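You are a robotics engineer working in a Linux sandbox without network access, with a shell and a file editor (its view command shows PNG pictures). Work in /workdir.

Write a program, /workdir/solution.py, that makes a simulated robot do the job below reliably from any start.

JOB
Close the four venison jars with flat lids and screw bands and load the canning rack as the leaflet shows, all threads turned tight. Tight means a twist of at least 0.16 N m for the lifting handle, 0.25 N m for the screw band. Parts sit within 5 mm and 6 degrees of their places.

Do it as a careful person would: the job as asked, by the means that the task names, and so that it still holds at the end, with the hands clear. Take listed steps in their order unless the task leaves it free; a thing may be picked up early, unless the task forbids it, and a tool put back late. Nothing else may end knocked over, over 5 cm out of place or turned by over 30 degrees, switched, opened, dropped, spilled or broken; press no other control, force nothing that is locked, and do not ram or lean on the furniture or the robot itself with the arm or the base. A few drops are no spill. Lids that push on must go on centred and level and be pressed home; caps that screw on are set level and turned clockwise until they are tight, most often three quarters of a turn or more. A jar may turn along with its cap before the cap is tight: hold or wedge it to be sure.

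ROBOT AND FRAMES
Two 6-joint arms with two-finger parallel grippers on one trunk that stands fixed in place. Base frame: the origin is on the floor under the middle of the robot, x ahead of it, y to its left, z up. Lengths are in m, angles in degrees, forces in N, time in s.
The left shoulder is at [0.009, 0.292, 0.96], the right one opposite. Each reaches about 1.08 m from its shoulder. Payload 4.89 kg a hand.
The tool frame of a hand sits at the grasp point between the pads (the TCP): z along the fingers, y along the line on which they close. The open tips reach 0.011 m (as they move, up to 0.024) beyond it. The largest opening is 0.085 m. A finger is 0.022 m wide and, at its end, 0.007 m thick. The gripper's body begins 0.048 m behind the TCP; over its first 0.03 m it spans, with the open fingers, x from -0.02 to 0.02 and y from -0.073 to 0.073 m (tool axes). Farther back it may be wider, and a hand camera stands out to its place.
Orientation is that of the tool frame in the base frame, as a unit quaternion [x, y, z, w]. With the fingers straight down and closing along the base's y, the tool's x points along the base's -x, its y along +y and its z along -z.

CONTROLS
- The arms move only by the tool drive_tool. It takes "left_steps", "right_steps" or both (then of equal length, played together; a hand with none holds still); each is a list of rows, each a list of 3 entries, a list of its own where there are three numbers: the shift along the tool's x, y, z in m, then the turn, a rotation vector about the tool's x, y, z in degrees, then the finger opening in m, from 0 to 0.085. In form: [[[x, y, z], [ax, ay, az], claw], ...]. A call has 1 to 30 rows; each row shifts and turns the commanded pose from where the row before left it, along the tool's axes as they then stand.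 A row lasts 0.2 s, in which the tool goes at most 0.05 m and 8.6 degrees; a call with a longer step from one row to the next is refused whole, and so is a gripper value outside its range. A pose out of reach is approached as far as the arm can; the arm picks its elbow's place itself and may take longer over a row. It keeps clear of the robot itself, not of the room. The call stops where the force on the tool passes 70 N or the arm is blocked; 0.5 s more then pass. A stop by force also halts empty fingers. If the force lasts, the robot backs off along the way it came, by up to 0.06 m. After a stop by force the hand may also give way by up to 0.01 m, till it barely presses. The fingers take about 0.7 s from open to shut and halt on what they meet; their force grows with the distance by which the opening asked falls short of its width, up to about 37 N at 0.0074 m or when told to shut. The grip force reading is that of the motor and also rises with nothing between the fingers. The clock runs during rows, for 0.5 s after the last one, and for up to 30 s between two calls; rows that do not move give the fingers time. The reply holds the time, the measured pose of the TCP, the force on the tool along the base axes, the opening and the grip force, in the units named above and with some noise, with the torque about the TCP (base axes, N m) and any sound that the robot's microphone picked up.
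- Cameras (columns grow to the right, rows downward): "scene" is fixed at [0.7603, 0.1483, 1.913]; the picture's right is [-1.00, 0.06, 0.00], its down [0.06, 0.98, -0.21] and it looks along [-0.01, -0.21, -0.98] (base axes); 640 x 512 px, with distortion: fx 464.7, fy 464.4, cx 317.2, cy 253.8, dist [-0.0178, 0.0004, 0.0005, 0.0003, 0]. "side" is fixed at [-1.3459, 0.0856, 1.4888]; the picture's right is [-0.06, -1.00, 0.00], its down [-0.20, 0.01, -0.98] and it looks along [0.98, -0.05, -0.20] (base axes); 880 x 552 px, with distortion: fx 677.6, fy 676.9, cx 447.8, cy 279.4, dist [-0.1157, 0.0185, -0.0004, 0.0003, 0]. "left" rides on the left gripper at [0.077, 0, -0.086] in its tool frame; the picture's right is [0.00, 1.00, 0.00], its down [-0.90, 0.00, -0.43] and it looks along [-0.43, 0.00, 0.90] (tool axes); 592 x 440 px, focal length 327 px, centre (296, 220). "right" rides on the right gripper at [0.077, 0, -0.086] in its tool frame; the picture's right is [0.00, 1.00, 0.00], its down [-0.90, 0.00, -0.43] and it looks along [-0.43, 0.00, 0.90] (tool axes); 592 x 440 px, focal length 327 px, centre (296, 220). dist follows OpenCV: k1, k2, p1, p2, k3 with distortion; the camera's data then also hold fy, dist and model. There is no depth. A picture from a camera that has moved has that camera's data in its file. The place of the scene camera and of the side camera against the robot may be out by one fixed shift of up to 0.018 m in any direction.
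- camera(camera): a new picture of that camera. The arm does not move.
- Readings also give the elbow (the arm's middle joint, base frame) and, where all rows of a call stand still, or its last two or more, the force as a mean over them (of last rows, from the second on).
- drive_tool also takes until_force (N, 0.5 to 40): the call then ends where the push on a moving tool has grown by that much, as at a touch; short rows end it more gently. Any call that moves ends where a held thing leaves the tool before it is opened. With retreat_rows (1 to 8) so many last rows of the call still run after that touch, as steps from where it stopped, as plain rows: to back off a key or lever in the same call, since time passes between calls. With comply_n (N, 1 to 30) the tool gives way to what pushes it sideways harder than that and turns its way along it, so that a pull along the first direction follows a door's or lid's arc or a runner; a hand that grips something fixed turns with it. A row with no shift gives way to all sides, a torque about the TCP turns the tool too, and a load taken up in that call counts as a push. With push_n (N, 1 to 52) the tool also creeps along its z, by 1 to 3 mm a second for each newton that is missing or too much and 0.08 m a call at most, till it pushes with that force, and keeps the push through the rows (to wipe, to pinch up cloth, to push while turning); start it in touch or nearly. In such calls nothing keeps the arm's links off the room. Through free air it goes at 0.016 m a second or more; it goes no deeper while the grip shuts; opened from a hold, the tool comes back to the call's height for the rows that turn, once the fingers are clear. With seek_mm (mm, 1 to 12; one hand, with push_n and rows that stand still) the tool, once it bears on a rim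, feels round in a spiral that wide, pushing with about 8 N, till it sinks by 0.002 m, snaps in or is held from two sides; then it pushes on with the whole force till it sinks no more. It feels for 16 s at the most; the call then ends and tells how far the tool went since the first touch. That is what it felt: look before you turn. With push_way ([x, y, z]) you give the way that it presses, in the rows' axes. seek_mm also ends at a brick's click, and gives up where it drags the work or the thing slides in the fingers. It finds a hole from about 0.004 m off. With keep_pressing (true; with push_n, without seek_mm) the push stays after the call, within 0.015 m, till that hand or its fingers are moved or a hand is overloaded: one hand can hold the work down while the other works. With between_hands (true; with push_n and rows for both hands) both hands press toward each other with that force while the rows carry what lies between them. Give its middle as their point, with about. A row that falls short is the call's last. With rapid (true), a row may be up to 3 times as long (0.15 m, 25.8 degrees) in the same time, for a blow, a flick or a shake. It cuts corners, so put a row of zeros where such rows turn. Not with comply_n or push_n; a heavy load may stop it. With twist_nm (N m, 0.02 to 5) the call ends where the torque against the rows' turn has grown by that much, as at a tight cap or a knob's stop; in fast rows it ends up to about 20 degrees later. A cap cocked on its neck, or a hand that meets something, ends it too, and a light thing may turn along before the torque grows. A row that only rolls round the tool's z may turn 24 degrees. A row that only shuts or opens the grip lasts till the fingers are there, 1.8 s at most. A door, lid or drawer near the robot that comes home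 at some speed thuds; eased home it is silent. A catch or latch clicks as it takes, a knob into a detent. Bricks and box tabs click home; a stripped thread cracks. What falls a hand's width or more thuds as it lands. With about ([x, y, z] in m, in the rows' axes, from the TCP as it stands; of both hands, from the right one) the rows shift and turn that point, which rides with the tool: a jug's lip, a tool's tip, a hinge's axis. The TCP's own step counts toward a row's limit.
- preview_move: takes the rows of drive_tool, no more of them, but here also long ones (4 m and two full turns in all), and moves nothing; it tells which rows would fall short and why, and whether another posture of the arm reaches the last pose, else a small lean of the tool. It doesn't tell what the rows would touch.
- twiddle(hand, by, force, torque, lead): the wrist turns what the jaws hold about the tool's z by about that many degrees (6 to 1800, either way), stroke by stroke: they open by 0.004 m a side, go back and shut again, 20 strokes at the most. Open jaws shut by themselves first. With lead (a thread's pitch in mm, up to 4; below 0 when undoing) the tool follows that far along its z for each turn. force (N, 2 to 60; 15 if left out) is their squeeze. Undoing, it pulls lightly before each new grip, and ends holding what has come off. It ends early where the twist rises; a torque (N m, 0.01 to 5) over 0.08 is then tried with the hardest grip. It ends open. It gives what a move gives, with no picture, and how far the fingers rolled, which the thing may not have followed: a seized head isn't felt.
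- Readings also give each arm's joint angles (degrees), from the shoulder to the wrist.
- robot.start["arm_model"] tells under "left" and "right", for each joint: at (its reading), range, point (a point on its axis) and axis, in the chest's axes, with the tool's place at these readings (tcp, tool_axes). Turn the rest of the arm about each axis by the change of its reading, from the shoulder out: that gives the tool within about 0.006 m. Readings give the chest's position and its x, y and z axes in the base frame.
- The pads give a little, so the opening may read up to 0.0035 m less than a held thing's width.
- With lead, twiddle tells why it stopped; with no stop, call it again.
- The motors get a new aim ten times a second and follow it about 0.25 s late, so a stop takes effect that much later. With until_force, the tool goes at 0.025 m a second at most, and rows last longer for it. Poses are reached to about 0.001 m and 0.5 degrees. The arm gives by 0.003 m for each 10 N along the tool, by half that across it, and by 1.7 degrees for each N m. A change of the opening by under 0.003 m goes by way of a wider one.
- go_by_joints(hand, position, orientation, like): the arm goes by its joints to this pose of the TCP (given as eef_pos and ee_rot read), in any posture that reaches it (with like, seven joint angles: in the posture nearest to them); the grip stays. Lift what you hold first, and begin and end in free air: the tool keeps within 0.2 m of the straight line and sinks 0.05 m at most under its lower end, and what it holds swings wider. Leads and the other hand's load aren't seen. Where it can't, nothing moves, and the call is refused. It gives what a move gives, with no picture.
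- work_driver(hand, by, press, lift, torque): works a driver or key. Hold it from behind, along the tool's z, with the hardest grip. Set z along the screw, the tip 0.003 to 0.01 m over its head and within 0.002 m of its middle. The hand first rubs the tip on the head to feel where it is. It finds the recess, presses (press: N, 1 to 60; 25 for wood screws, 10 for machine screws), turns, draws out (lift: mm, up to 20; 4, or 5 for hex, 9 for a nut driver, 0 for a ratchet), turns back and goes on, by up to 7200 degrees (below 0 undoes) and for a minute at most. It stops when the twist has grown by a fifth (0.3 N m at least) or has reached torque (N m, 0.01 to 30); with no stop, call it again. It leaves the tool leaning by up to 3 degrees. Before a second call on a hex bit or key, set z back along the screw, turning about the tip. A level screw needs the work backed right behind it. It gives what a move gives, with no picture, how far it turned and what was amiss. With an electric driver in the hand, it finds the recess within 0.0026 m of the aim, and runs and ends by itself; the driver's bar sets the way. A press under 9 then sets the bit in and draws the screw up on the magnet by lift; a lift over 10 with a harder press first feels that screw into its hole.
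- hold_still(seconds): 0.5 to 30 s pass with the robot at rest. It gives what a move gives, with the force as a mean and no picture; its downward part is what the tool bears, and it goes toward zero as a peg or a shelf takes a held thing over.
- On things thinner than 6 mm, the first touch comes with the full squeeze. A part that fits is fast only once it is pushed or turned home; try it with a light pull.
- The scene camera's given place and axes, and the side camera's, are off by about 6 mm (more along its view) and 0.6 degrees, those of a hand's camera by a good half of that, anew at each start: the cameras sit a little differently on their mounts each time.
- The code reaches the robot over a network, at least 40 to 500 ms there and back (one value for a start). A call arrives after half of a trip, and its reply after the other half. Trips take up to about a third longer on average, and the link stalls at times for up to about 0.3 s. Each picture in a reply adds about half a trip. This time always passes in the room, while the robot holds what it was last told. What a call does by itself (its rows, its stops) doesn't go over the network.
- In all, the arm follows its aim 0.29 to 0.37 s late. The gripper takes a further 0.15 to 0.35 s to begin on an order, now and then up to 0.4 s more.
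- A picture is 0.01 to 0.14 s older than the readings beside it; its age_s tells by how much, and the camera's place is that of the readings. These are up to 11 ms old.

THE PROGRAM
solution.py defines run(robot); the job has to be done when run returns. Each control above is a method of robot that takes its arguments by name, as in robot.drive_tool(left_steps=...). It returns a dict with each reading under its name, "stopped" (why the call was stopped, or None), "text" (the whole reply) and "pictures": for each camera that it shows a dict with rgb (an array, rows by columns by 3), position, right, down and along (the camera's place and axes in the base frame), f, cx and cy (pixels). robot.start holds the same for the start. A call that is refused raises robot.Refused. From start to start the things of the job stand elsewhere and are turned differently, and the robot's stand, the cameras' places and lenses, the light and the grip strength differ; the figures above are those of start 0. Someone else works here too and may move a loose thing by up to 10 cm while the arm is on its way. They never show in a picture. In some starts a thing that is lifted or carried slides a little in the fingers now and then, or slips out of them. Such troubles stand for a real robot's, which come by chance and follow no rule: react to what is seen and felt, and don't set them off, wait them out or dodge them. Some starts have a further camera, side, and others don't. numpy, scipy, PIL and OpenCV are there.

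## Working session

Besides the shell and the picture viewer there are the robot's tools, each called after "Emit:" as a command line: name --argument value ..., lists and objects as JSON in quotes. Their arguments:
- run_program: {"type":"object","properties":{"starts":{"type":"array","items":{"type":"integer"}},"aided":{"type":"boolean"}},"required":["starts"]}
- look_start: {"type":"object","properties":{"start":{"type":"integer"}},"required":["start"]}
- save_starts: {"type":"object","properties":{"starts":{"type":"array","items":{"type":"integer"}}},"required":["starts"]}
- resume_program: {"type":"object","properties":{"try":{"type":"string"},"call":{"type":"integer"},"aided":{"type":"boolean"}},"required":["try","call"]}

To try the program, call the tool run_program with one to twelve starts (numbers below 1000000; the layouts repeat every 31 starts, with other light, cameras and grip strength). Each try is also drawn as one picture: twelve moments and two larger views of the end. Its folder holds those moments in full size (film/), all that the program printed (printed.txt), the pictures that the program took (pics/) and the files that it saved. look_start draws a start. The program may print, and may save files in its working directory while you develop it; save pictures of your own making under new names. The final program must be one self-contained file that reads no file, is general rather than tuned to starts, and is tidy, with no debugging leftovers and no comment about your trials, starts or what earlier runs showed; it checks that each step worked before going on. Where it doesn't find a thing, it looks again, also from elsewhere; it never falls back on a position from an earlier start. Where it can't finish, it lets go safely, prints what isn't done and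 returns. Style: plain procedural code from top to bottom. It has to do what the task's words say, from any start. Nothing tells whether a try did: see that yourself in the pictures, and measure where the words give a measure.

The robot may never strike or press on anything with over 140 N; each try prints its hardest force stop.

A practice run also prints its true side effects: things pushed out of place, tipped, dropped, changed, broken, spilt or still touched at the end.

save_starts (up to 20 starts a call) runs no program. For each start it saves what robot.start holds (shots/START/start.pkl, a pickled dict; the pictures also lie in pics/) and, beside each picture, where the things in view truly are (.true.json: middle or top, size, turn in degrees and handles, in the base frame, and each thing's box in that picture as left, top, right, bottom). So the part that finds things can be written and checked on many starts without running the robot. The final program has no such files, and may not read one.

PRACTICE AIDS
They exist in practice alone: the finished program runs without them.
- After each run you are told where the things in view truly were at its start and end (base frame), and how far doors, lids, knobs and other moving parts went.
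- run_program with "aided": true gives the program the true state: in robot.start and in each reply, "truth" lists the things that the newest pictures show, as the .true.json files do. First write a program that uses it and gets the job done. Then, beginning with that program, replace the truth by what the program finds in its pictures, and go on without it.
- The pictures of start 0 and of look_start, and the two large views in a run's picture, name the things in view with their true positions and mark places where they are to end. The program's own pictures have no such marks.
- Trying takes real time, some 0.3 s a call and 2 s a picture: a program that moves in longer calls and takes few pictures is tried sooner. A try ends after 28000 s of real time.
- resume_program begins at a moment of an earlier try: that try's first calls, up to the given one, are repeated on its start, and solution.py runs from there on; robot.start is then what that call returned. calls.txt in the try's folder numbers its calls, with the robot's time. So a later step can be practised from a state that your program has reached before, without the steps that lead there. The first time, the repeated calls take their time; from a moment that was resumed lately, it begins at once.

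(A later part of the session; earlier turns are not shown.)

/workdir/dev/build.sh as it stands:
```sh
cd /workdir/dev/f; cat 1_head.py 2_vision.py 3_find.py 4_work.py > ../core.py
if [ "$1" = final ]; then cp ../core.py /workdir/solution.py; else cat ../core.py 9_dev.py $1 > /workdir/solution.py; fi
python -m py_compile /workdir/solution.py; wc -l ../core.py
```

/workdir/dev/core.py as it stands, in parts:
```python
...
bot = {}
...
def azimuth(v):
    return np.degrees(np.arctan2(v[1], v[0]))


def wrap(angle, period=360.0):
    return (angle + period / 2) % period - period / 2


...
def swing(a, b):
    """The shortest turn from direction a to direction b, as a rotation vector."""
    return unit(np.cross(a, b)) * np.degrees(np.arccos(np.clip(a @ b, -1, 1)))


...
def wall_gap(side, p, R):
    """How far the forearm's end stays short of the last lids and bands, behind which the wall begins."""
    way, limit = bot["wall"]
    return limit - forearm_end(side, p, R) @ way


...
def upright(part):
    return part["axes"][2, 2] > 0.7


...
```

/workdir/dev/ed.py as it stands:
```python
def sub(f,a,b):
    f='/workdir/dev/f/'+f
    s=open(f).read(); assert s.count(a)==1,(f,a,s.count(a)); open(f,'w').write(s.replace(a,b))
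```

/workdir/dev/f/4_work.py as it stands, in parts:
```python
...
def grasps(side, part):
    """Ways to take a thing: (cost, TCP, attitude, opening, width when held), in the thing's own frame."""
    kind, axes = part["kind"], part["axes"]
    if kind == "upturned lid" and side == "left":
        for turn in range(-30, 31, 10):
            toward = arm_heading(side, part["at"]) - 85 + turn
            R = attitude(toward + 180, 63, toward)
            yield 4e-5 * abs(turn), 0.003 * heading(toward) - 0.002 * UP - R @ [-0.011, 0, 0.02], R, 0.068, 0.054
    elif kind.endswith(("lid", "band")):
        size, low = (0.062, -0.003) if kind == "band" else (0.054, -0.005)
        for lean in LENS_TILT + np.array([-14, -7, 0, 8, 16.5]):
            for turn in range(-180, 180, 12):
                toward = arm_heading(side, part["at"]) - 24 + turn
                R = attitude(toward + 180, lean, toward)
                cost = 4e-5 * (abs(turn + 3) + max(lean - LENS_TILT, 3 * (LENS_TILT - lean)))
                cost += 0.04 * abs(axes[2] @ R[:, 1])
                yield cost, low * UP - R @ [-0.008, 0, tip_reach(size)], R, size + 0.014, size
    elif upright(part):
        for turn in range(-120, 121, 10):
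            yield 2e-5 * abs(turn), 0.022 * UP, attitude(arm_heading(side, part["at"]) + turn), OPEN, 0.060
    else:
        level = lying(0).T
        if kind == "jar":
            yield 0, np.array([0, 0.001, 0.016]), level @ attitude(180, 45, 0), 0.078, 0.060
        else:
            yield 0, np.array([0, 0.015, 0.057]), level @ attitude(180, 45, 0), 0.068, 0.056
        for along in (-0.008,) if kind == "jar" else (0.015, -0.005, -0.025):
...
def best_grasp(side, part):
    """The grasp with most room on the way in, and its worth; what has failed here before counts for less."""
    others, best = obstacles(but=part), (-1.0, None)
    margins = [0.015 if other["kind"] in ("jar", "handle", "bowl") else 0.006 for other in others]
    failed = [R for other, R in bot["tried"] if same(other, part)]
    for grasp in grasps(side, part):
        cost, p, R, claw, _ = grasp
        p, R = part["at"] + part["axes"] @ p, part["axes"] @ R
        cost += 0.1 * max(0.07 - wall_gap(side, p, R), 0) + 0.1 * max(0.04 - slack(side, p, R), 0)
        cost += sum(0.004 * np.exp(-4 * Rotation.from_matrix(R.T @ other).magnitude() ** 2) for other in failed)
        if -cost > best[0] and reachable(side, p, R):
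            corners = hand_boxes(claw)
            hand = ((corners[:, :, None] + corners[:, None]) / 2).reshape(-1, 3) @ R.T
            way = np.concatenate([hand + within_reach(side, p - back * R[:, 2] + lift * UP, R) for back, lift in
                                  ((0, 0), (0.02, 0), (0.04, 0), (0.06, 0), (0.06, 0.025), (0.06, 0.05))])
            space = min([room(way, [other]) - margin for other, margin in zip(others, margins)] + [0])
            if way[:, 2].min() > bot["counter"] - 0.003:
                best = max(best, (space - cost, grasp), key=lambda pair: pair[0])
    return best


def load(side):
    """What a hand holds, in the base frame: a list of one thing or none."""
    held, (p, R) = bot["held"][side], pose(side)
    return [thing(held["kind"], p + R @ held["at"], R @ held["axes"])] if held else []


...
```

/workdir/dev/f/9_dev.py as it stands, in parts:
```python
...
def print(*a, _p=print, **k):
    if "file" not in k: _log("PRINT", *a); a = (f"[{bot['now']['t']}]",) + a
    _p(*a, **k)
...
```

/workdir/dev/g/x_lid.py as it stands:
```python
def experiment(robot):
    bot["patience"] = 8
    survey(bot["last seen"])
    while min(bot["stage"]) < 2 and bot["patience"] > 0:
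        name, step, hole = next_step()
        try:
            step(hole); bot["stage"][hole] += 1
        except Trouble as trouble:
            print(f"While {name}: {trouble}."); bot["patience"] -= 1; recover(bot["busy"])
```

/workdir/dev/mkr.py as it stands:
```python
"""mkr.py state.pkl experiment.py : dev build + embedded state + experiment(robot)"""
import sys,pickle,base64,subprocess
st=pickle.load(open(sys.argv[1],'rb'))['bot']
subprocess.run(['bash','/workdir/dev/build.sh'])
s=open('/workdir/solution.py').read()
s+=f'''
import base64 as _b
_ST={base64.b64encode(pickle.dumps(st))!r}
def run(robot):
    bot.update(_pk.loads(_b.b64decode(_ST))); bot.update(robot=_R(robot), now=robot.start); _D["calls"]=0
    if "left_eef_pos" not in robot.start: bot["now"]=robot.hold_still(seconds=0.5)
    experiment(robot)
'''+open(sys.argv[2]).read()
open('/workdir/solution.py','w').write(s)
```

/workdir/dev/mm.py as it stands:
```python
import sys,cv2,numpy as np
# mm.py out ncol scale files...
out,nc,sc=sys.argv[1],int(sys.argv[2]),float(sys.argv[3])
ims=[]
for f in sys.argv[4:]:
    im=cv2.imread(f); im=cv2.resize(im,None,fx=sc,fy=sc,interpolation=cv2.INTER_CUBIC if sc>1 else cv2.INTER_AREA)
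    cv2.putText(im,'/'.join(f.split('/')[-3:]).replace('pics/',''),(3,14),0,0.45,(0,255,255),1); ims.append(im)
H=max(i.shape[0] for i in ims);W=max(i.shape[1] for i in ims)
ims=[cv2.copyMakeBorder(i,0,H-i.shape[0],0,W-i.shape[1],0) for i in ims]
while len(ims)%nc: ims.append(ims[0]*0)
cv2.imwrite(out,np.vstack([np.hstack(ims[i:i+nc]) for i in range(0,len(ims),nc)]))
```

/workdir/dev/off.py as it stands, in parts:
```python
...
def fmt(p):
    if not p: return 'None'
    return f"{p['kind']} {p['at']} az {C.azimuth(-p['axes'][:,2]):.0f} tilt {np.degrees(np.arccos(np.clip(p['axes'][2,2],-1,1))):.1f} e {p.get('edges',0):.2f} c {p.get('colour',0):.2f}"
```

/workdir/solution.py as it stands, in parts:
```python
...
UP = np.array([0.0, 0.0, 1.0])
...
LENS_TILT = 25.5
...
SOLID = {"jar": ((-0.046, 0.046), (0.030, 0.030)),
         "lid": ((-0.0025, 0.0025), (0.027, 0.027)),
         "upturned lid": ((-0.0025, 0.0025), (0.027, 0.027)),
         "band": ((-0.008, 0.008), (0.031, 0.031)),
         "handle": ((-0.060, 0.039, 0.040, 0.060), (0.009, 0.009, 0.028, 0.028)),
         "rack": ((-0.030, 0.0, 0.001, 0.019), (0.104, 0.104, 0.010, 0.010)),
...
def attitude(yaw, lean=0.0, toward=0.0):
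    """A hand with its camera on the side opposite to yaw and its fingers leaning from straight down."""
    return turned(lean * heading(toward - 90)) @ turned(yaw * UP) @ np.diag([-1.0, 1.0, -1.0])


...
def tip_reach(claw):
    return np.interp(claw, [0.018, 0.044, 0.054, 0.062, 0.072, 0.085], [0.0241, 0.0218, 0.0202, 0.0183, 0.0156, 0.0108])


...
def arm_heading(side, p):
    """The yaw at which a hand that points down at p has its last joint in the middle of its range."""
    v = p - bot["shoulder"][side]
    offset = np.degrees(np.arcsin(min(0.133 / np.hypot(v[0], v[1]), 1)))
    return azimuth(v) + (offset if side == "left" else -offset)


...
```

View /workdir/dev/a.png

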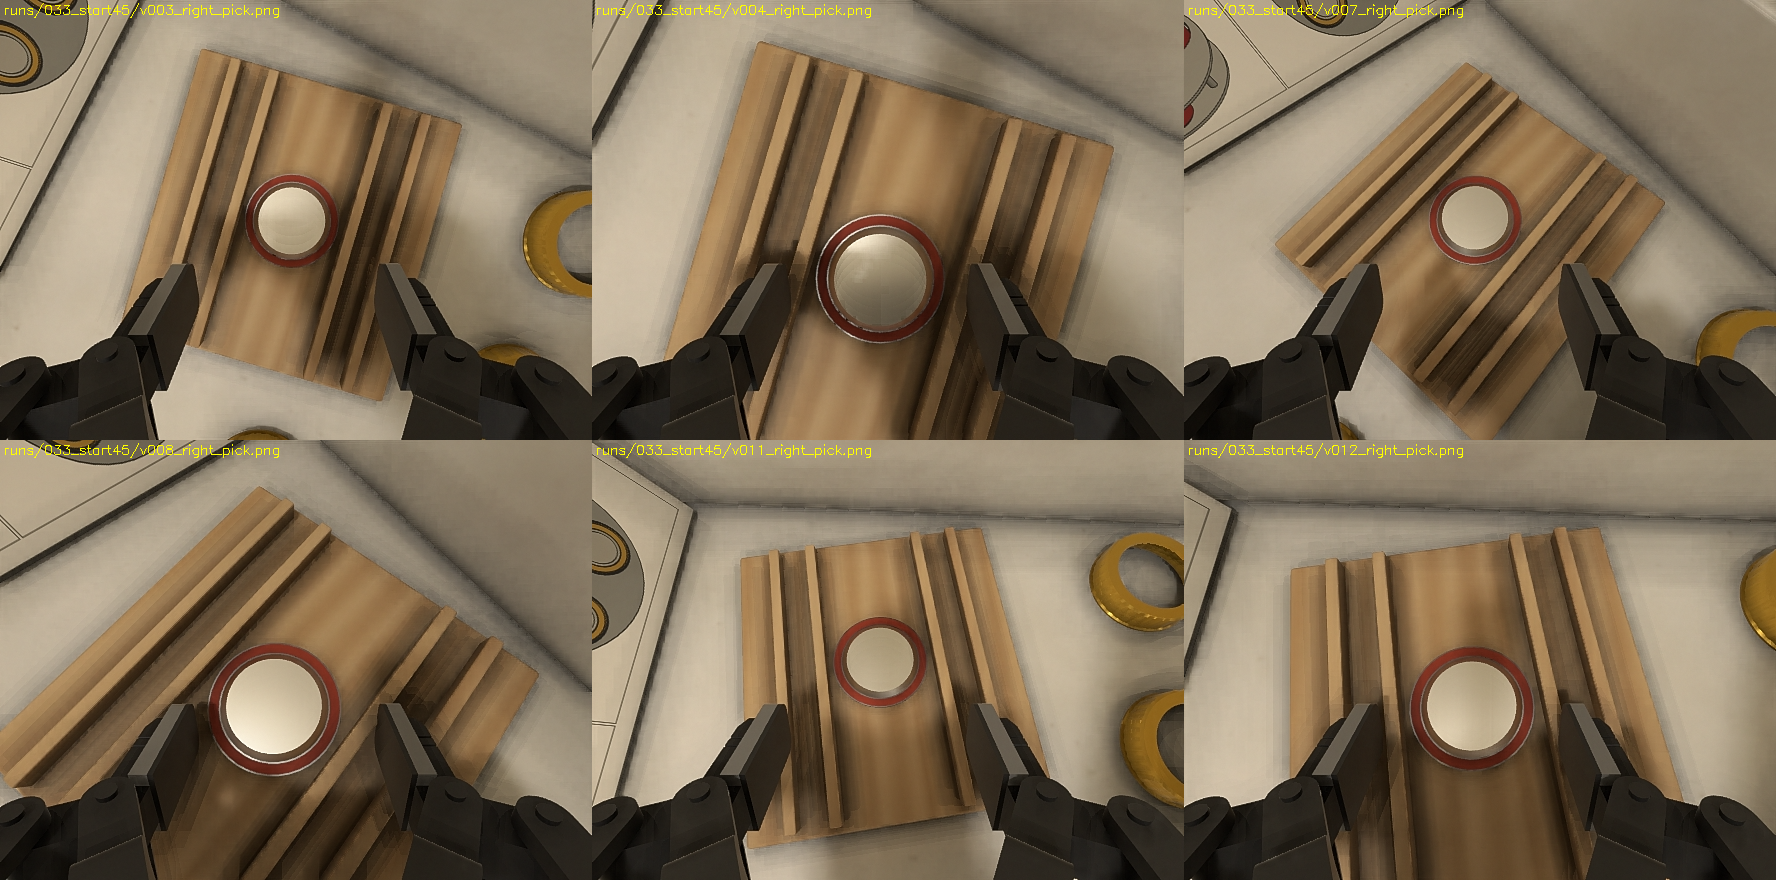

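```bash
cd /workdir; export PYTHONPATH=$PYTHONPATH:/workdir/dev; python - <<'E'
from ed import sub
sub('4_work.py','''        cost += sum(0.004 * np.exp(-4 * Rotation.from_matrix(R.T @ other).magnitude() ** 2) for other in failed)
''','''        cost += sum(0.004 * np.exp(-4 * Rotation.from_matrix(R.T @ other).magnitude() ** 2) for other in failed)
        cost += sum(0.01 * (R[:, 1] @ other[:, 1]) ** 4 for other in failed if upright(part))
''')
E
bash dev/build.sh; cat > dev/g/seq.py <<'E'
from off import *
for f in sys.argv[1:]:
    C.bot.clear(); C.bot.update(pickle.load(open(f,'rb'))['bot']); C.bot['tried']=[]
    for part in [p for p in C.bot['loose'] if p['kind'].endswith('lid') and p['at'][2]<0.93]:
        print(f[-22:],fmt(part)); out=[]
        for k in range(6):
            w,g=C.best_grasp('right',part)
            if not g: break
            R=part['axes']@g[2]; p=part['at']+part['axes']@g[1]; C.bot['tried'].append((part,R))
            out.append(f"w{w:.3f} lean {np.linalg.norm(C.swing(-C.UP,R[:,2])):.0f} to {C.azimuth(R[:,2]):.0f} close {C.wrap(C.azimuth(R[:,1]),180):.0f}/{np.degrees(np.arcsin(R[2,1])):.0f} gap {C.wall_gap('right',p,R):.3f}")
        print('   '+'\n   '.join(out))
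E
python dev/g/seq.py runs/033_start45/s0004.pkl runs/032_start41/s0287.pkl runs/032_start41/s0554.pkl runs/032_start43/s0275.pkl
```

```text
1248 ../core.py
/033_start45/s0004.pkl upturned lid [ 0.8809 -0.0081  0.9213] az -180 tilt 0.0 e 0.58 c 1.00
   w-0.000 lean 25 to -18 close 72/0 gap 0.076
   w-0.008 lean 42 to 30 close -60/0 gap 0.036
   w-0.010 lean 42 to -42 close 48/-0 gap 0.138
   w-0.021 lean 34 to 6 close -84/-0 gap 0.071
   w-0.027 lean 42 to -42 close 48/-0 gap 0.138
   w-0.031 lean 42 to 30 close -60/0 gap 0.036
/032_start41/s0287.pkl lid [ 0.8712 -0.1512  0.9192] az 36 tilt 7.2 e 0.58 c 1.00
   w-0.008 lean 26 to 34 close -57/-0 gap 0.029
   w-0.008 lean 24 to -59 close 15/-7 gap 0.076
   w-0.019 lean 31 to -5 close 76/-6 gap 0.085
   w-0.021 lean 22 to -72 close 3/-6 gap 0.063
   w-0.025 lean 26 to 34 close -57/-0 gap 0.029
   w-0.035 lean 30 to -15 close 64/-6 gap 0.091
/032_start41/s0554.pkl lid [ 0.9501 -0.0802  0.9251] az 34 tilt 9.5 e 0.65 c 1.00
   w-0.004 lean 42 to 7 close -89/-5 gap 0.070
   w-0.011 lean 44 to -37 close 43/-9 gap 0.125
   w-0.015 lean 51 to 26 close -65/-1 gap 0.040
   w-0.024 lean 30 to -19 close 55/-9 gap 0.075
   w-0.029 lean 35 to 27 close -65/-1 gap 0.025
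   w-0.037 lean 44 to -37 close 43/-9 gap 0.125
/032_start43/s0275.pkl lid [ 0.9264 -0.1046  0.9257] az 30 tilt 8.9 e 0.71 c 1.00
   w-0.002 lean 34 to 25 close -66/-1 gap 0.138
   w-0.007 lean 30 to -22 close 54/-8 gap 0.181
   w-0.010 lean 33 to 62 close -19/6 gap 0.073
   w-0.018 lean 50 to 4 close -90/-4 gap 0.197
   w-0.020 lean 43 to -51 close 30/-9 gap 0.219
   w-0.024 lean 51 to 45 close -42/3 gap 0.106
```

```bash
cd /workdir; sed -i 's/bot\["patience"\] = 8/bot["patience"] = 5/' dev/g/x_lid.py; python dev/mkr.py runs/032_start45/s0389.pkl dev/g/x_lid.py
```

```text
1248 ../core.py
```

Emit:
resume_program --try "032_start45" --call 389 --aided true

```text
start 45: the program ran to its end; ended at 1225 s after 89 calls; force stops 0; side effects: none; picture: runs/034_start45/film.png
truly, at the start (base frame, m): canning rack middle [0.609, 0.156, 0.938], turned -46.0 degrees; venison jar middle [0.429, 0.255, 0.96], turned -52.0 degrees; flat lid middle [0.865, 0.052, 0.932], turned -34.0 degrees; venison jar middle [0.545, 0.323, 0.96], turned -2.0 degrees; flat lid middle [0.936, 0.004, 0.932], turned -34.0 degrees; venison jar middle [0.435, 0.402, 0.96], turned 121.0 degrees; flat lid middle [0.816, -0.02, 0.932], turned -34.0 degrees; venison jar middle [0.559, 0.484, 0.96], turned 159.0 degrees; flat lid middle [0.887, -0.069, 0.932], turned -34.0 degrees; lifting handle middle [0.681, 0.312, 0.923], turned 43.0 degrees; screw band middle [0.657, -0.028, 0.922], turned -44.0 degrees; screw band middle [0.742, -0.097, 0.922], turned 115.0 degrees; screw band middle [0.816, -0.165, 0.922], turned -32.0 degrees; screw band middle [0.738, 0.059, 0.922], turned -45.0 degrees; steel mixing bowl middle [0.827, 0.403, 0.976], turned -45.0 degrees
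truly, at the end (base frame, m): canning rack middle [0.609, 0.156, 0.938], turned -46.0 degrees; venison jar middle [0.607, 0.091, 0.966], turned -48.0 degrees; flat lid middle [0.607, 0.091, 1.011], turned -94.0 degrees; venison jar middle [0.674, 0.155, 0.966], turned -1.0 degrees; flat lid middle [0.889, -0.009, 0.922], turned -53.0 degrees; venison jar middle [0.61, 0.22, 0.966], turned 101.0 degrees; flat lid middle [0.674, 0.155, 1.011], turned -22.0 degrees; venison jar middle [0.545, 0.159, 0.966], turned 134.0 degrees; flat lid middle [0.609, 0.22, 1.011], turned -21.0 degrees; lifting handle middle [0.681, 0.312, 0.923], turned 43.0 degrees; screw band middle [0.657, -0.028, 0.922], turned -44.0 degrees; screw band middle [0.742, -0.097, 0.922], turned 115.0 degrees; screw band middle [0.816, -0.165, 0.922], turned -32.0 degrees; screw band middle [0.738, 0.059, 0.922], turned -45.0 degrees; ribbed draining board middle [0.888, -0.008, 0.922], turned -34.0 degrees; leaflet middle [1.036, 0.205, 1.09], turned -45.0 degrees
[979.9] While laying a lid: the upturned lid is not between the fingers.
[1041.8] While laying a lid: the upturned lid is not between the fingers.
[1104.4] While laying a lid: the upturned lid is not between the fingers.
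[1157.8] While laying a lid: the upturned lid is not between the fingers.
[1214.9] While laying a lid: the upturned lid is not between the fingers.
```

```bash
cd /workdir; grep -v "scan \(band\|jar\|bowl\|handle\)" runs/034_start45/log.txt | grep "grasp\|touch\|again" | cut -c1-170 | head -60; R=runs/034_start45; python dev/mm.py dev/a.png 2 1.3 $(ls $R/v*pick.png | head -4 | tail -2)
```

```text
[934.1 40]   grasp upturned lid -0.0004 gap 0.076 lean 26 to -18
[969.9 55]   again upturned lid -> upturned lid [ 0.8807 -0.0076  0.9209] az -180 tilt 0.0 e 0.76 c 1.00 err [-0.3  0.4 -1.1] ttilt 180 moved [ 0.2  0.4 -1.7]
[979.9]   #13 touch<pick right {'until_force': 6} [0.8741, -0.0067, 0.9494] F [0.4, 0.2, 1.0] M [0.05, 0.0, 0.0] w 0.0685 row 12 (right hand): the force on the tool chang
[979.9 61]   again upturned lid -> upturned lid [ 0.8823 -0.0072  0.9201] az -180 tilt 0.0 e 0.69 c 1.00 err [ 0.3  0.8 -1.9] ttilt 180 moved [ 1.6  0.4 -0.8]
[989.4 102]   grasp upturned lid -0.0079 gap 0.035 lean 42 to 30
[1034.3 123]   again upturned lid -> upturned lid [ 0.8819 -0.0075  0.9218] az -180 tilt 0.0 e 0.68 c 1.00 err [-0.1 -0.5 -0.2] ttilt 180 moved [-0.7  0.3  0.4]
[1041.8]   #30 touch<pick right {'until_force': 6} [0.8679, -0.0163, 0.9493] F [-0.1, 1.3, 3.3] M [-0.07, -0.09, 0.02] w 0.0683 row 11 (right hand): the force on the tool
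[1041.8 128]   again upturned lid -> upturned lid [ 0.8835 -0.0068  0.9205] az -180 tilt 0.0 e 0.72 c 1.00 err [-0.5  0.2 -1.5] ttilt 180 moved [ 1.7  0.7 -1.4]
[1059.8 194]   grasp upturned lid -0.0105 gap 0.135 lean 42 to -42
[1096.9 216]   again upturned lid -> upturned lid [ 0.8839 -0.0081  0.9221] az -180 tilt 0.0 e 0.67 c 1.00 err [-0.1 -0.1  0.1] ttilt 180 moved [-0.2  0.5  0.6]
[1104.4]   #47 touch<pick right {'until_force': 6} [0.8708, 0.0045, 0.9498] F [-0.5, -0.2, 0.8] M [-0.07, 0.05, 0.0] w 0.0683 row 11 (right hand): the force on the tool c
[1104.4 222]   again upturned lid -> upturned lid [ 0.8851 -0.0099  0.9213] az -180 tilt 0.0 e 0.70 c 1.00 err [ 0.1  0.1 -0.7] ttilt 180 moved [ 1.2 -1.8 -0.9]
[1114.7 269]   grasp upturned lid -0.0209 gap 0.082 lean 42 to 6
[1151.5 283]   again upturned lid -> upturned lid [ 0.8845 -0.0104  0.9219] az -180 tilt 0.0 e 0.67 c 1.00 err [-0.5 -0.4 -0.1] ttilt 180 moved [-0.3  0.4  0.2]
[1157.8]   #62 touch<pick right {'until_force': 6} [0.8686, -0.0122, 0.9475] F [0.4, 0.6, -0.5] M [-0.04, -0.04, 0.02] w 0.0685 row 11 (right hand): the force on the tool
[1157.8 287]   again upturned lid -> upturned lid [ 0.8879 -0.0078  0.9211] az -180 tilt 0.0 e 0.70 c 1.00 err [-0.1  0.2 -0.9] ttilt 180 moved [ 3.4  2.6 -0.8]
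[1168.2 326]   grasp upturned lid -0.0271 gap 0.133 lean 42 to -42
[1205.1 339]   again upturned lid -> upturned lid [ 0.888 -0.008  0.922] az -180 tilt 0.0 e 0.69 c 1.00 err [0. 0. 0.] ttilt 180 moved [-0.3  0.7  1.4]
[1214.9]   #80 touch<pick right {'until_force': 6} [0.8757, 0.003, 0.9497] F [-0.2, -0.9, 1.7] M [-0.08, 0.05, 0.04] w 0.0683 row 11 (right hand): the force on the tool c
[1214.9 345]   again upturned lid -> upturned lid [ 0.8899 -0.0087  0.921 ] az -180 tilt 0.0 e 0.71 c 1.00 err [-0.1  0.3 -1. ] ttilt 180 moved [ 1.9 -0.7 -1. ]
```

View /workdir/dev/a.png

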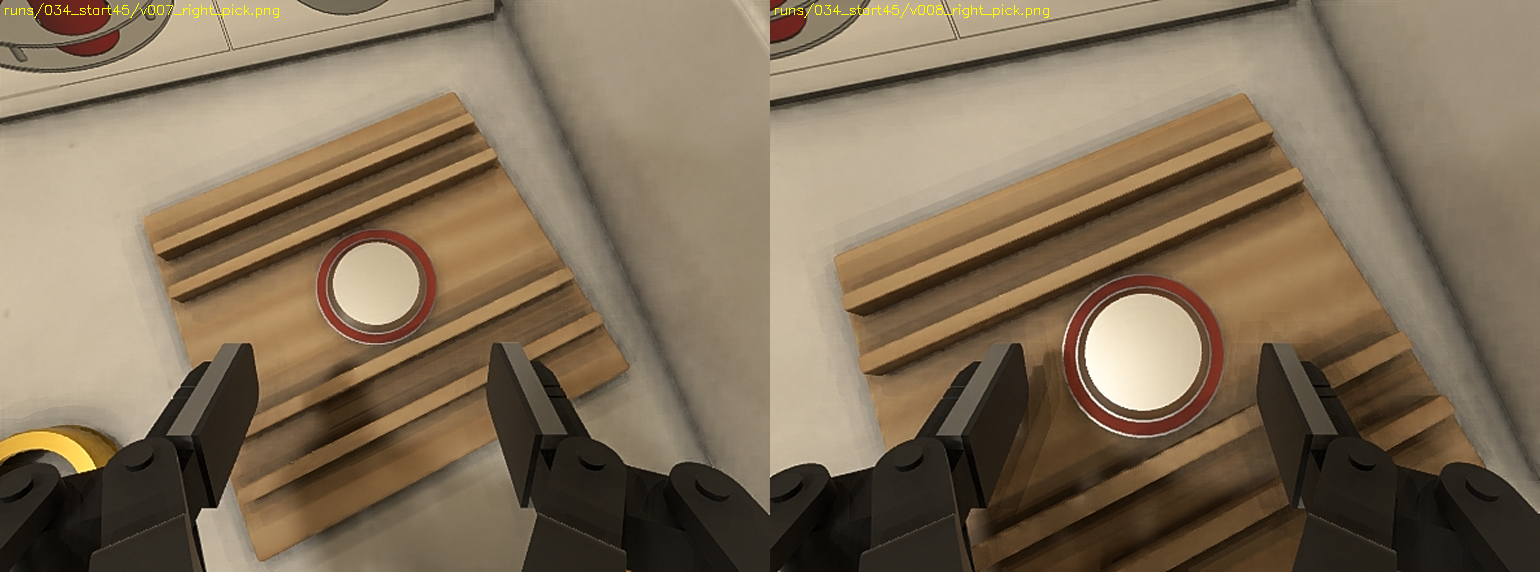

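```bash
cd /workdir; python - <<'E'
import pickle,glob,numpy as np
b=pickle.load(open('/workdir/runs/032_start37/s0339.pkl','rb'))['bot']; print(b['last seen'],b['stage'])
E
python dev/mkr.py runs/032_start37/s0339.pkl dev/g/x_lid.py; sed -i 's/while min(bot\["stage"\]) < 2 and/while sum(bot["stage"]) < 7 and/' solution.py
```

```text
[ 0.9275 -0.192   1.0311] [2, 2, 1, 1]
1248 ../core.py
```

Emit:
resume_program --try "032_start37" --call 339 --aided true

```text
start 37: the program ran to its end; ended at 1171 s after 118 calls; force stops 0; side effects: none; picture: runs/035_start37/film.png
truly, at the start (base frame, m): canning rack middle [0.679, 0.023, 0.938], turned -43.0 degrees; venison jar middle [0.49, 0.129, 0.96], turned -70.0 degrees; flat lid middle [0.964, -0.092, 0.932], turned -57.0 degrees; venison jar middle [0.581, 0.2, 0.96], turned 37.0 degrees; flat lid middle [1.012, -0.164, 0.932], turned -57.0 degrees; venison jar middle [0.464, 0.326, 0.96], turned 93.0 degrees; flat lid middle [0.891, -0.14, 0.932], turned -57.0 degrees; venison jar middle [0.646, 0.347, 0.96], turned -179.0 degrees; flat lid middle [0.938, -0.212, 0.932], turned -57.0 degrees; lifting handle middle [0.751, 0.171, 0.923], turned 43.0 degrees; screw band middle [0.738, -0.158, 0.922], turned -64.0 degrees; screw band middle [0.807, -0.242, 0.922], turned -32.0 degrees; screw band middle [0.884, -0.313, 0.922], turned -26.0 degrees; screw band middle [0.81, -0.069, 0.922], turned -37.0 degrees
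truly, at the end (base frame, m): canning rack middle [0.679, 0.023, 0.938], turned -43.0 degrees; venison jar middle [0.68, -0.043, 0.966], turned -51.0 degrees; flat lid middle [0.68, -0.043, 1.011], turned -48.0 degrees; venison jar middle [0.745, 0.025, 0.966], turned 47.0 degrees; flat lid middle [1.019, -0.149, 0.932], turned -53.0 degrees; venison jar middle [0.615, 0.021, 0.966], turned 89.0 degrees; flat lid middle [0.745, 0.025, 1.011], turned -50.0 degrees; venison jar middle [0.677, 0.088, 0.966], turned 176.0 degrees; flat lid middle [0.881, -0.232, 0.916], turned -47.0 degrees; lifting handle middle [0.751, 0.171, 0.923], turned 43.0 degrees; screw band middle [0.738, -0.158, 0.922], turned -64.0 degrees; screw band middle [0.807, -0.242, 0.922], turned -32.0 degrees; screw band middle [0.884, -0.313, 0.922], turned -26.0 degrees; screw band middle [0.81, -0.069, 0.922], turned -37.0 degrees; ribbed draining board middle [0.958, -0.141, 0.922], turned -53.0 degrees; leaflet middle [1.107, 0.063, 1.09], turned -45.0 degrees
[884.6] While laying a lid: the fingers did not close on the upturned lid.
[945.2] While laying a lid: the upturned lid slipped out of the fingers.
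[1008.3] While laying a lid: the upturned lid slipped out of the fingers.
[1079.2] While laying a lid: the upturned lid slipped out of the fingers.
[1153.3] While laying a lid: the upturned lid slipped out of the fingers.
```

```bash
cd /workdir; grep -v "scan \(band\|jar\|bowl\|handle\)" runs/035_start37/log.txt | grep -v "SHORT\|look v" | cut -c1-190 | head -50; R=runs/035_start37; python dev/mm.py dev/a.png 3 1 $(ls $R/v*pick.png | head -6)
```

```text
[835.0 633]   scan lid [ 1.0174 -0.15    0.933 ] az -6 tilt 0.6 e 0.66 c 1.00 err [ 0.4 -0.   1. ] ttilt 0
[835.0 634]   scan upturned lid [ 0.8755 -0.2317  0.9166] az 118 tilt 1.6 e 0.63 c 1.00 err [0.5 0.3 0.6] ttilt 180
[835.0 641] STEP #4 laying a lid 2 [2, 2, 1, 1] loose bababababohaliup
[835.0 641]   grasp upturned lid -0.0004 gap 0.121 lean 26 to -32
[866.7 654]   again upturned lid -> upturned lid [ 0.8752 -0.2319  0.9161] az -180 tilt 0.0 e 0.68 c 1.00 err [0.2 0.1 0.1] ttilt 180 moved [-0.2 -0.1 -0.5]
[877.1]   #13 touch<pick right {'until_force': 6} [0.8734, -0.2317, 0.9339] F [-1.5, 0.9, 3.5] M [-0.02, 0.05, -0.03] w 0.0685 
[881.6 663]   again upturned lid -> upturned lid [ 0.8754 -0.232   0.9146] az -180 tilt 0.0 e 0.61 c 1.00 err [ 0.4  0.  -1.4] ttilt 180 moved [ 0.1 -0.1 -1.5]
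[884.6 664]   grip 0.0 0.0076 6.2
[884.6 664] PRINT While laying a lid: the fingers did not close on the upturned lid.
[895.1 682]   scan lid [ 1.0196 -0.1486  0.9319] az 23 tilt 1.0 e 0.68 c 1.00 err [ 0.6  0.4 -0.1] ttilt 0
[895.1 683]   scan upturned lid [ 0.8769 -0.2368  0.9155] az -125 tilt 1.2 e 0.66 c 1.00 err [-0.1  0.2 -0.5] ttilt 180
[895.1 694] STEP #27 laying a lid 2 [2, 2, 1, 1] loose bababababohaliup
[895.1 694]   grasp upturned lid -0.0045 gap 0.051 lean 26 to 39
[933.6 708]   again upturned lid -> upturned lid [ 0.8765 -0.2371  0.9157] az -180 tilt 0.0 e 0.77 c 1.00 err [-0.5 -0.1 -0.3] ttilt 180 moved [-0.4 -0.3  0.2]
[941.1]   #34 touch<pick right {'until_force': 6} [0.8755, -0.2381, 0.9338] F [0.0, -0.1, 1.5] M [0.02, 0.02, 0.04] w 0.0682 row 12 (right hand): the force on the tool changed by as mu
[941.1 712]   again upturned lid -> upturned lid [ 0.8764 -0.2372  0.9161] az -180 tilt 0.0 e 0.61 c 1.00 err [-0.6 -0.2  0.1] ttilt 180 moved [-0.1 -0.2  0.4]
[943.9 713]   grip 0.0 0.0527 28.2
[945.2]   #37 move<g right {} [0.875, -0.2383, 0.9453] F [-0.2, -0.5, 1.7] M [-0.04, -0.06, -0.02] w 0.0048 row 2 (right hand): the held thing left the tool; the comma
[945.2 714] PRINT While laying a lid: the upturned lid slipped out of the fingers.
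[962.8 734]   scan lid [ 1.0191 -0.1488  0.9328] az 14 tilt 0.7 e 0.66 c 1.00 err [0.1 0.2 0.8] ttilt 0
[962.8 734]   scan lid [ 1.0191 -0.1488  0.9328] az 14 tilt 0.7 e 0.66 c 1.00 err [0.1 0.2 0.8] ttilt 0
[962.8 734]   scan upturned lid [ 0.8768 -0.2343  0.9163] az -160 tilt 1.6 e 0.66 c 1.00 err [-0.2 -0.3  0.3] ttilt 180
[962.8 741] STEP #46 laying a lid 2 [2, 2, 1, 1] loose bababababohaliup
[962.8 741]   grasp upturned lid -0.0044 gap 0.052 lean 26 to 40
[996.3 752]   again upturned lid -> upturned lid [ 0.8765 -0.2345  0.9155] az -180 tilt 0.0 e 0.77 c 1.00 err [-0.5 -0.5 -0.5] ttilt 180 moved [-0.3 -0.3 -0.8]
[1004.5]   #54 touch<pick right {'until_force': 6} [0.8739, -0.2359, 0.9339] F [1.4, 0.3, 0.9] M [0.04, 0.01, 0.0] w 0.0682 row 12 (right hand): the force on the tool changed by as mu
[1004.5 756]   again upturned lid -> upturned lid [ 0.8765 -0.2347  0.9162] az -180 tilt 0.0 e 0.63 c 1.00 err [-0.5 -0.7  0.2] ttilt 180 moved [-0.1 -0.1  0.8]
[1007.0 757]   grip 0.0 0.0522 28.6
[1008.3]   #57 move<g right {} [0.8743, -0.236, 0.9457] F [-0.4, -0.1, 0.2] M [0.01, 0.02, 0.02] w 0.0002 row 2 (right hand): the held thing left the tool; the comma
[1008.3 758] PRINT While laying a lid: the upturned lid slipped out of the fingers.
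[1025.7 776]   scan lid [ 1.0196 -0.1488  0.9321] az 12 tilt 1.1 e 0.67 c 1.00 err [0.6 0.2 0.1] ttilt 0
[1025.7 776]   scan upturned lid [ 0.8742 -0.2285  0.9158] az -142 tilt 1.7 e 0.67 c 1.00 err [ 0.2  0.5 -0.2] ttilt 180
[1025.7 784] STEP #66 laying a lid 2 [2, 2, 1, 1] loose bababababohaliup
[1025.7 784]   grasp upturned lid -0.0027 gap 0.072 lean 26 to 28
[1058.3 795]   again upturned lid -> upturned lid [ 0.8738 -0.2284  0.9155] az -180 tilt 0.0 e 0.77 c 1.00 err [-0.2  0.6 -0.5] ttilt 180 moved [-0.4  0.  -0.3]
[1068.7]   #76 touch<pick right {'until_force': 6} [0.8717, -0.2286, 0.9337] F [-2.1, -0.3, 4.0] M [0.05, 0.11, 0.04] w 0.0686 
[1073.2 803]   again upturned lid -> upturned lid [ 0.8736 -0.2285  0.916 ] az -180 tilt 0.0 e 0.62 c 1.00 err [-0.4  0.5 -0. ] ttilt 180 moved [-0.2 -0.1  0.5]
[1076.3 804]   grip 0.0 0.0534 27.6
[1079.2]   #84 move<g right {} [0.8649, -0.235, 0.9605] F [1.7, -0.3, -1.3] M [0.05, 0.0, 0.01] w 0.0 row 3 (right hand): the held thing left the tool; the comma
[1079.2 806] PRINT While laying a lid: the upturned lid slipped out of the fingers.
[1096.8 828]   scan lid [ 1.019  -0.1489  0.9328] az 35 tilt 0.6 e 0.67 c 1.00 err [-0.   0.1  0.8] ttilt 0
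[1096.8 828]   scan upturned lid [ 0.879  -0.2343  0.9162] az -142 tilt 0.7 e 0.66 c 1.00 err [0.  0.7 0.2] ttilt 180
[1096.8 836] STEP #93 laying a lid 2 [2, 2, 1, 1] loose bababababohaliup
[1096.8 836]   grasp upturned lid -0.0046 gap 0.051 lean 26 to 40
[1134.2 849]   again upturned lid -> upturned lid [ 0.879  -0.2347  0.9157] az -180 tilt 0.0 e 0.77 c 1.00 err [-0.   0.3 -0.3] ttilt 180 moved [-0.  -0.4 -0.5]
[1143.4]   #102 touch<pick right {'until_force': 6} [0.878, -0.2359, 0.9337] F [-1.5, -1.3, 4.6] M [-0.02, 0.06, 0.03] w 0.0687 
[1148.6 855]   again upturned lid -> upturned lid [ 0.8787 -0.2348  0.916 ] az -180 tilt 0.0 e 0.61 c 1.00 err [-0.3  0.2 -0. ] ttilt 180 moved [-0.3 -0.1  0.3]
[1151.5 856]   grip 0.0 0.0529 28.5
[1153.3]   #109 move<g right {} [0.8767, -0.2346, 0.945] F [0.7, 0.8, 1.6] M [0.04, 0.04, 0.0] w 0.0 row 2 (right hand): the held thing left the tool; the comma
[1153.3 857] PRINT While laying a lid: the upturned lid slipped out of the fingers.
```

View /workdir/dev/a.png

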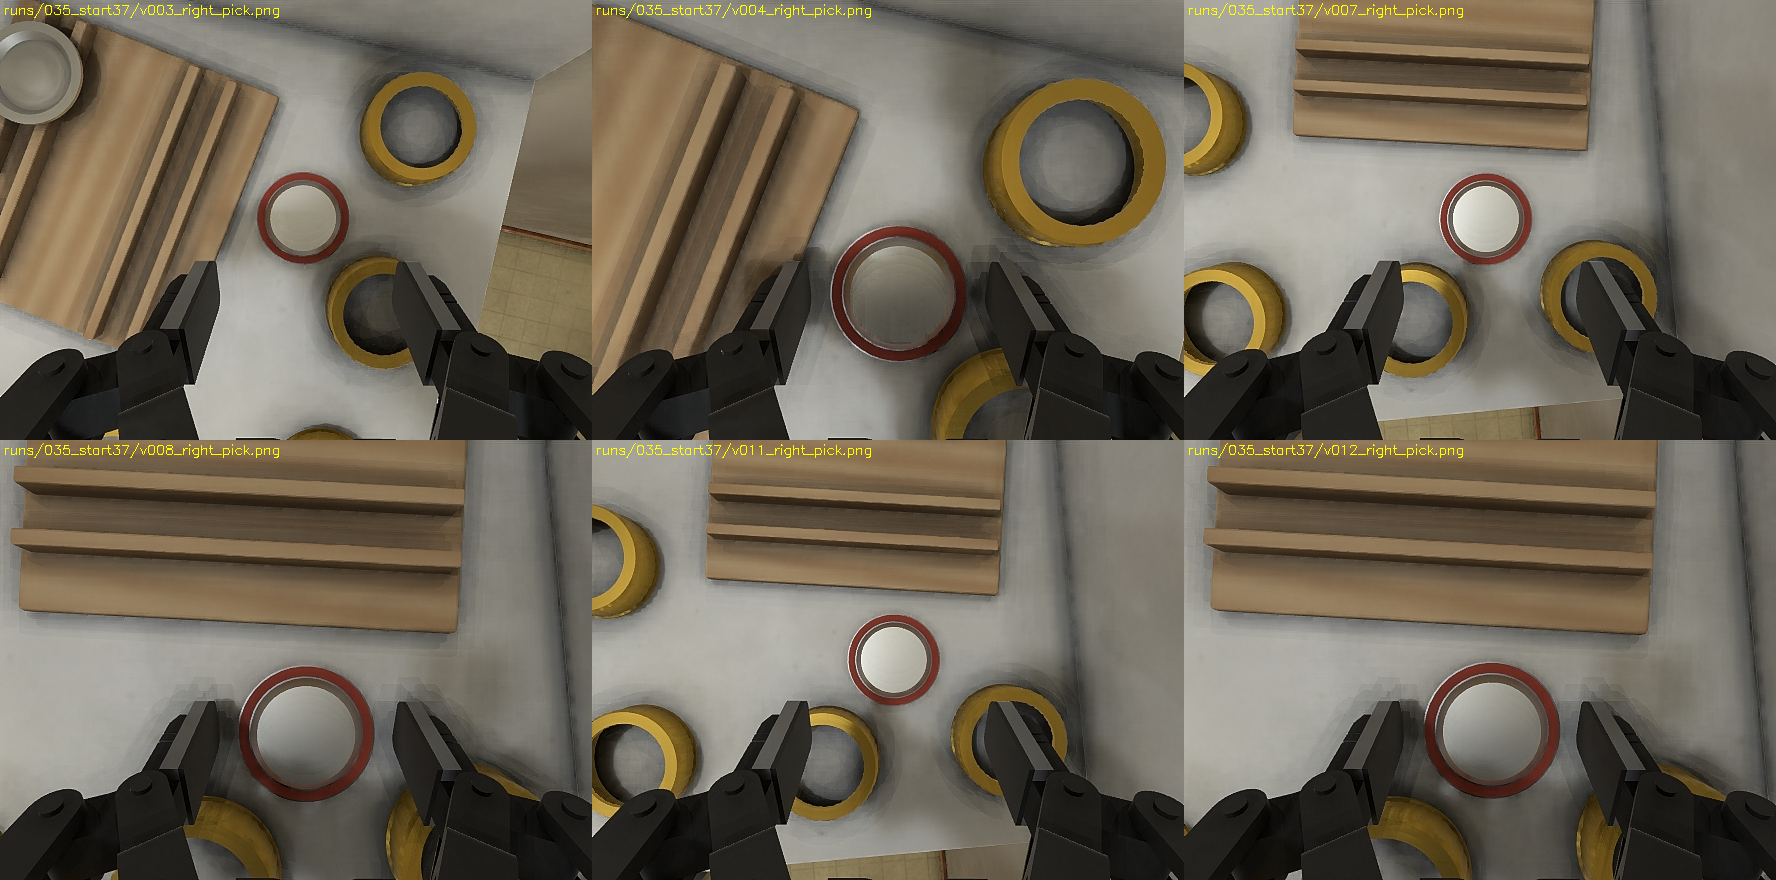

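```bash
cd /workdir; export PYTHONPATH=$PYTHONPATH:/workdir/dev; python - <<'E'
from ed import sub
s=open('/workdir/dev/f/4_work.py').read()
a=s.index('    if kind == "upturned lid" and side'); b=s.index('    elif upright(part):')
new='''    if kind.endswith(("lid", "band")):
        size = 2 * SOLID[kind][1][0]
        edge, low = {"lid": (-0.008, -0.005), "upturned lid": (-0.011, -0.0035), "band": (-0.008, -0.003)}[kind]
        ways = [(lean, turn) for lean in LENS_TILT + np.array([-14, -7, 0, 8, 16.5]) for turn in range(-204, 156, 12)]
        for lean, turn in ways if side == "right" else [(63, turn) for turn in range(-105, -64, 10)]:
            toward = arm_heading(side, part["at"]) + turn
            R = attitude(toward + 180, lean, toward)
            cost = 4e-5 * (abs(turn + 27) + max(lean - LENS_TILT, 3 * (LENS_TILT - lean)))
            cost += 0.04 * abs(axes[2] @ R[:, 1])
            yield cost, low * UP - R @ [edge, 0, tip_reach(size)], R, size + 0.014, size
'''
open('/workdir/dev/f/4_work.py','w').write(s[:a]+new+s[b:])
sub('4_work.py','''in the thing's own frame."""
    kind, axes''','''in the thing's own frame.

    The left hand takes a lid only to turn it over, and so from far aslant.
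    """
    kind, axes''')
E
python dev/mkr.py runs/032_start37/s0339.pkl dev/g/x_lid.py; sed -i 's/while min(bot\["stage"\]) < 2 and/while sum(bot["stage"]) < 7 and/; s/bot\["patience"\] = 5/bot["patience"] = 4/' solution.py
```

```text
1247 ../core.py
```

Emit:
resume_program --try "032_start37" --call 339 --aided true

```text
start 37: the program ran to its end; ended at 1151 s after 106 calls; force stops 0; side effects: none; picture: runs/036_start37/film.png
truly, at the start (base frame, m): canning rack middle [0.679, 0.023, 0.938], turned -43.0 degrees; venison jar middle [0.49, 0.129, 0.96], turned -70.0 degrees; flat lid middle [0.964, -0.092, 0.932], turned -57.0 degrees; venison jar middle [0.581, 0.2, 0.96], turned 37.0 degrees; flat lid middle [1.012, -0.164, 0.932], turned -57.0 degrees; venison jar middle [0.464, 0.326, 0.96], turned 93.0 degrees; flat lid middle [0.891, -0.14, 0.932], turned -57.0 degrees; venison jar middle [0.646, 0.347, 0.96], turned -179.0 degrees; flat lid middle [0.938, -0.212, 0.932], turned -57.0 degrees; lifting handle middle [0.751, 0.171, 0.923], turned 43.0 degrees; screw band middle [0.738, -0.158, 0.922], turned -64.0 degrees; screw band middle [0.807, -0.242, 0.922], turned -32.0 degrees; screw band middle [0.884, -0.313, 0.922], turned -26.0 degrees; screw band middle [0.81, -0.069, 0.922], turned -37.0 degrees
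truly, at the end (base frame, m): canning rack middle [0.679, 0.023, 0.938], turned -43.0 degrees; venison jar middle [0.68, -0.043, 0.966], turned -51.0 degrees; flat lid middle [0.68, -0.043, 1.011], turned -48.0 degrees; venison jar middle [0.745, 0.025, 0.966], turned 47.0 degrees; flat lid middle [1.019, -0.148, 0.932], turned -53.0 degrees; venison jar middle [0.615, 0.021, 0.966], turned 89.0 degrees; flat lid middle [0.745, 0.025, 1.011], turned -50.0 degrees; venison jar middle [0.677, 0.088, 0.966], turned 176.0 degrees; flat lid middle [0.489, 0.128, 0.916], turned -123.0 degrees; lifting handle middle [0.751, 0.171, 0.923], turned 43.0 degrees; screw band middle [0.738, -0.158, 0.922], turned -64.0 degrees; screw band middle [0.807, -0.242, 0.922], turned -32.0 degrees; screw band middle [0.883, -0.314, 0.922], turned -25.0 degrees; screw band middle [0.81, -0.069, 0.922], turned -37.0 degrees
[877.3] While laying a lid: the fingers did not close on the upturned lid.
[935.7] While laying a lid: the upturned lid slipped out of the fingers.
[1011.2] While laying a lid: the upturned lid slipped out of the fingers.
[1139.8] While laying a lid: a upturned lid is no longer where it was.
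```

```bash
cd /workdir; R=$(ls -d runs/*_start37 | tail -1); echo $R; grep -v "scan \(band\|jar\|bowl\|handle\)" $R/log.txt | grep -v "look v" | cut -c1-190 | head -60
```

```text
runs/036_start37
[834.9 21]   scan lid [ 1.0181 -0.1497  0.9316] az -1 tilt 1.3 e 0.66 c 1.00 err [ 1.1  0.3 -0.4] ttilt 0
[834.9 21]   scan upturned lid [ 0.8755 -0.2318  0.9153] az 156 tilt 0.9 e 0.61 c 1.00 err [ 0.5  0.2 -0.7] ttilt 180
[834.9 29] STEP #4 laying a lid 2 [2, 2, 1, 1] loose bababababohaliup
[834.9 29]   grasp upturned lid -0.0004 gap 0.118 lean 26 to -32
[866.5 44]   again upturned lid -> upturned lid [ 0.8752 -0.232   0.9155] az -180 tilt 0.0 e 0.70 c 1.00 err [ 0.2 -0.  -0.5] ttilt 180 moved [-0.3 -0.2  0.3]
[873.4]   #10 touch<pick right {'until_force': 6} [0.8767, -0.2326, 0.9353] F [-1.1, 0.1, 2.5] M [0.1, -0.06, 0.04] w 0.0684 
[874.5 50]   again upturned lid -> upturned lid [ 0.875  -0.2319  0.9143] az -180 tilt 0.0 e 0.59 c 1.00 err [-0.   0.1 -1.7] ttilt 180 moved [-0.2  0.1 -1.2]
[877.3 52]   grip 0.0 0.0468 27.2
[877.3 52] PRINT While laying a lid: the fingers did not close on the upturned lid.
[880.6 56]   SHORT right release recover [ 1.  1. -6.] slack 0.136
[887.2 72]   scan lid [ 1.0193 -0.1485  0.9329] az 10 tilt 0.5 e 0.68 c 1.00 err [ 0.3 -0.5  0.9] ttilt 0
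[887.2 73]   scan upturned lid [ 0.8831 -0.2188  0.9163] az -155 tilt 2.2 e 0.65 c 1.00 err [0.1 0.2 0.3] ttilt 180
[887.2 81] STEP #21 laying a lid 2 [2, 2, 1, 1] loose bababababohaliup
[887.2 81]   grasp upturned lid -0.0028 gap 0.069 lean 26 to 29
[920.2 101]   again upturned lid -> upturned lid [ 0.8827 -0.2191  0.9156] az -180 tilt 0.0 e 0.77 c 1.00 err [-0.3 -0.1 -0.4] ttilt 180 moved [-0.4 -0.3 -0.7]
[930.2]   #31 touch<pick right {'until_force': 6} [0.8837, -0.2185, 0.9358] F [-0.6, 0.7, 0.8] M [0.03, 0.0, -0.01] w 0.0682 
[931.4 112]   again upturned lid -> upturned lid [ 0.8829 -0.2189  0.916 ] az -180 tilt 0.0 e 0.61 c 1.00 err [-0.1  0.1  0. ] ttilt 180 moved [0.1 0.1 0.4]
[934.0 114]   grip 0.0 0.0537 28.8
[935.7]   #35 move<g right {} [0.8836, -0.2186, 0.9471] F [1.0, 0.3, 0.2] M [0.01, 0.01, 0.01] w 0.0 row 2 (right hand): the held thing left the tool; the comma
[935.7 115] PRINT While laying a lid: the upturned lid slipped out of the fingers.
[953.1 144]   scan lid [ 1.0195 -0.1486  0.9327] az 25 tilt 0.7 e 0.67 c 1.00 err [ 0.5 -0.6  0.7] ttilt 0
[953.1 144]   scan upturned lid [ 0.886  -0.2242  0.9162] az -137 tilt 1.6 e 0.63 c 1.00 err [ 0.  -0.2  0.2] ttilt 180
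[953.1 152] STEP #44 laying a lid 2 [2, 2, 1, 1] loose bababababohaliup
[953.1 152]   grasp upturned lid -0.003 gap 0.074 lean 34 to 28
[990.1 179]   again upturned lid -> upturned lid [ 0.8858 -0.2243  0.9156] az -180 tilt 0.0 e 0.75 c 1.00 err [-0.2 -0.3 -0.4] ttilt 180 moved [-0.3 -0.1 -0.6]
[997.0]   #51 touch<pick right {'until_force': 6} [0.8839, -0.2255, 0.9355] F [0.0, -0.5, 0.4] M [-0.01, 0.0, 0.01] w 0.0686 
[1001.6 189]   again upturned lid -> upturned lid [ 0.8859 -0.2245  0.9158] az -180 tilt 0.0 e 0.64 c 1.00 err [-0.1 -0.5 -0.2] ttilt 180 moved [ 0.2 -0.2  0.2]
[1004.2 192]   grip 0.0 0.054 28.2
[1008.3 200] SOUND ['heard: thud']
[1011.2]   #61 move<g right {} [0.7716, -0.15, 1.0797] F [-0.9, 0.1, 1.1] M [-0.02, 0.01, -0.03] w 0.0 row 12 (right hand): the held thing left the tool; the comm
[1011.2 200] PRINT While laying a lid: the upturned lid slipped out of the fingers.
[1025.3 229]   scan lid [ 0.6805 -0.0429  1.0124] az 118 tilt 1.0 e 0.74 c 1.00 err [0.5 0.1 1.4] ttilt 0
[1025.3 229]   scan lid [0.7449 0.0253 1.0119] az 99 tilt 1.1 e 0.75 c 1.00 err [-0.1  0.3  0.9] ttilt 0
[1025.3 230]   scan upturned lid [ 0.8959 -0.2542  0.9164] az -171 tilt 0.9 e 0.50 c 1.00 err [-0.1 -0.2  0.4] ttilt 180
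[1025.3 230]   scan upturned lid [ 0.8959 -0.2542  0.9164] az -171 tilt 0.9 e 0.50 c 1.00 err [-0.1 -0.2  0.4] ttilt 180
[1025.3 238] STEP #69 laying a lid 2 [2, 2, 1, 1] loose bababababohaliup
[1025.3 238]   grasp upturned lid -0.0044 gap 0.071 lean 26 to -82
[1053.0 256]   SHORT right travel pick [-20.  -4.  -0.] slack 0.003
[1057.4 262]   again upturned lid -> upturned lid [ 0.8964 -0.2543  0.9157] az -180 tilt 0.0 e 0.68 c 1.00 err [ 0.4 -0.3 -0.3] ttilt 180 moved [ 0.5 -0.1 -0.7]
[1067.8]   #78 touch<pick right {'until_force': 6} [0.8966, -0.256, 0.9345] F [0.5, -0.2, 1.2] M [-0.01, 0.04, 0.0] w 0.0678 
[1069.0 273]   again upturned lid -> upturned lid [ 0.8964 -0.2542  0.9147] az -180 tilt 0.0 e 0.60 c 1.00 err [ 0.4 -0.2 -1.3] ttilt 180 moved [ 0.1  0.1 -1. ]
[1071.8 276]   grip 0.0 0.0537 28.3
[1075.8 281]   SHORT right rise pick [-17.  -3.   0.] slack 0.001
[1087.1]   #86 touch<put_down right {'until_force': 4} [0.4892, 0.1284, 0.9597] F [-0.2, -0.5, 0.5] M [-0.02, 0.0, -0.01] w 0.0537 
[1089.3]   #87 touch<put_down right {'until_force': 4} [0.4897, 0.1288, 0.9372] F [0.3, 0.0, 0.8] M [-0.03, -0.02, -0.01] w 0.0537 row 8 (right hand): the force on the tool changed by as muc
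[1106.4 331]   scan upturned lid [0.4889 0.1285 0.9166] az 4 tilt 2.4 e 0.67 c 0.97 err [-0.1  0.5  0.6] ttilt 180
[1106.4 337]   grasp upturned lid -0.003 gap 0.926 lean 63 to -84
[1139.8 363]   again upturned lid -> None 
[1139.8 363] PRINT While laying a lid: a upturned lid is no longer where it was.
[1150.8 393]   scan upturned lid [0.4891 0.1285 0.9151] az -12 tilt 2.6 e 0.67 c 0.95 err [ 0.1  0.5 -0.9] ttilt 180
```

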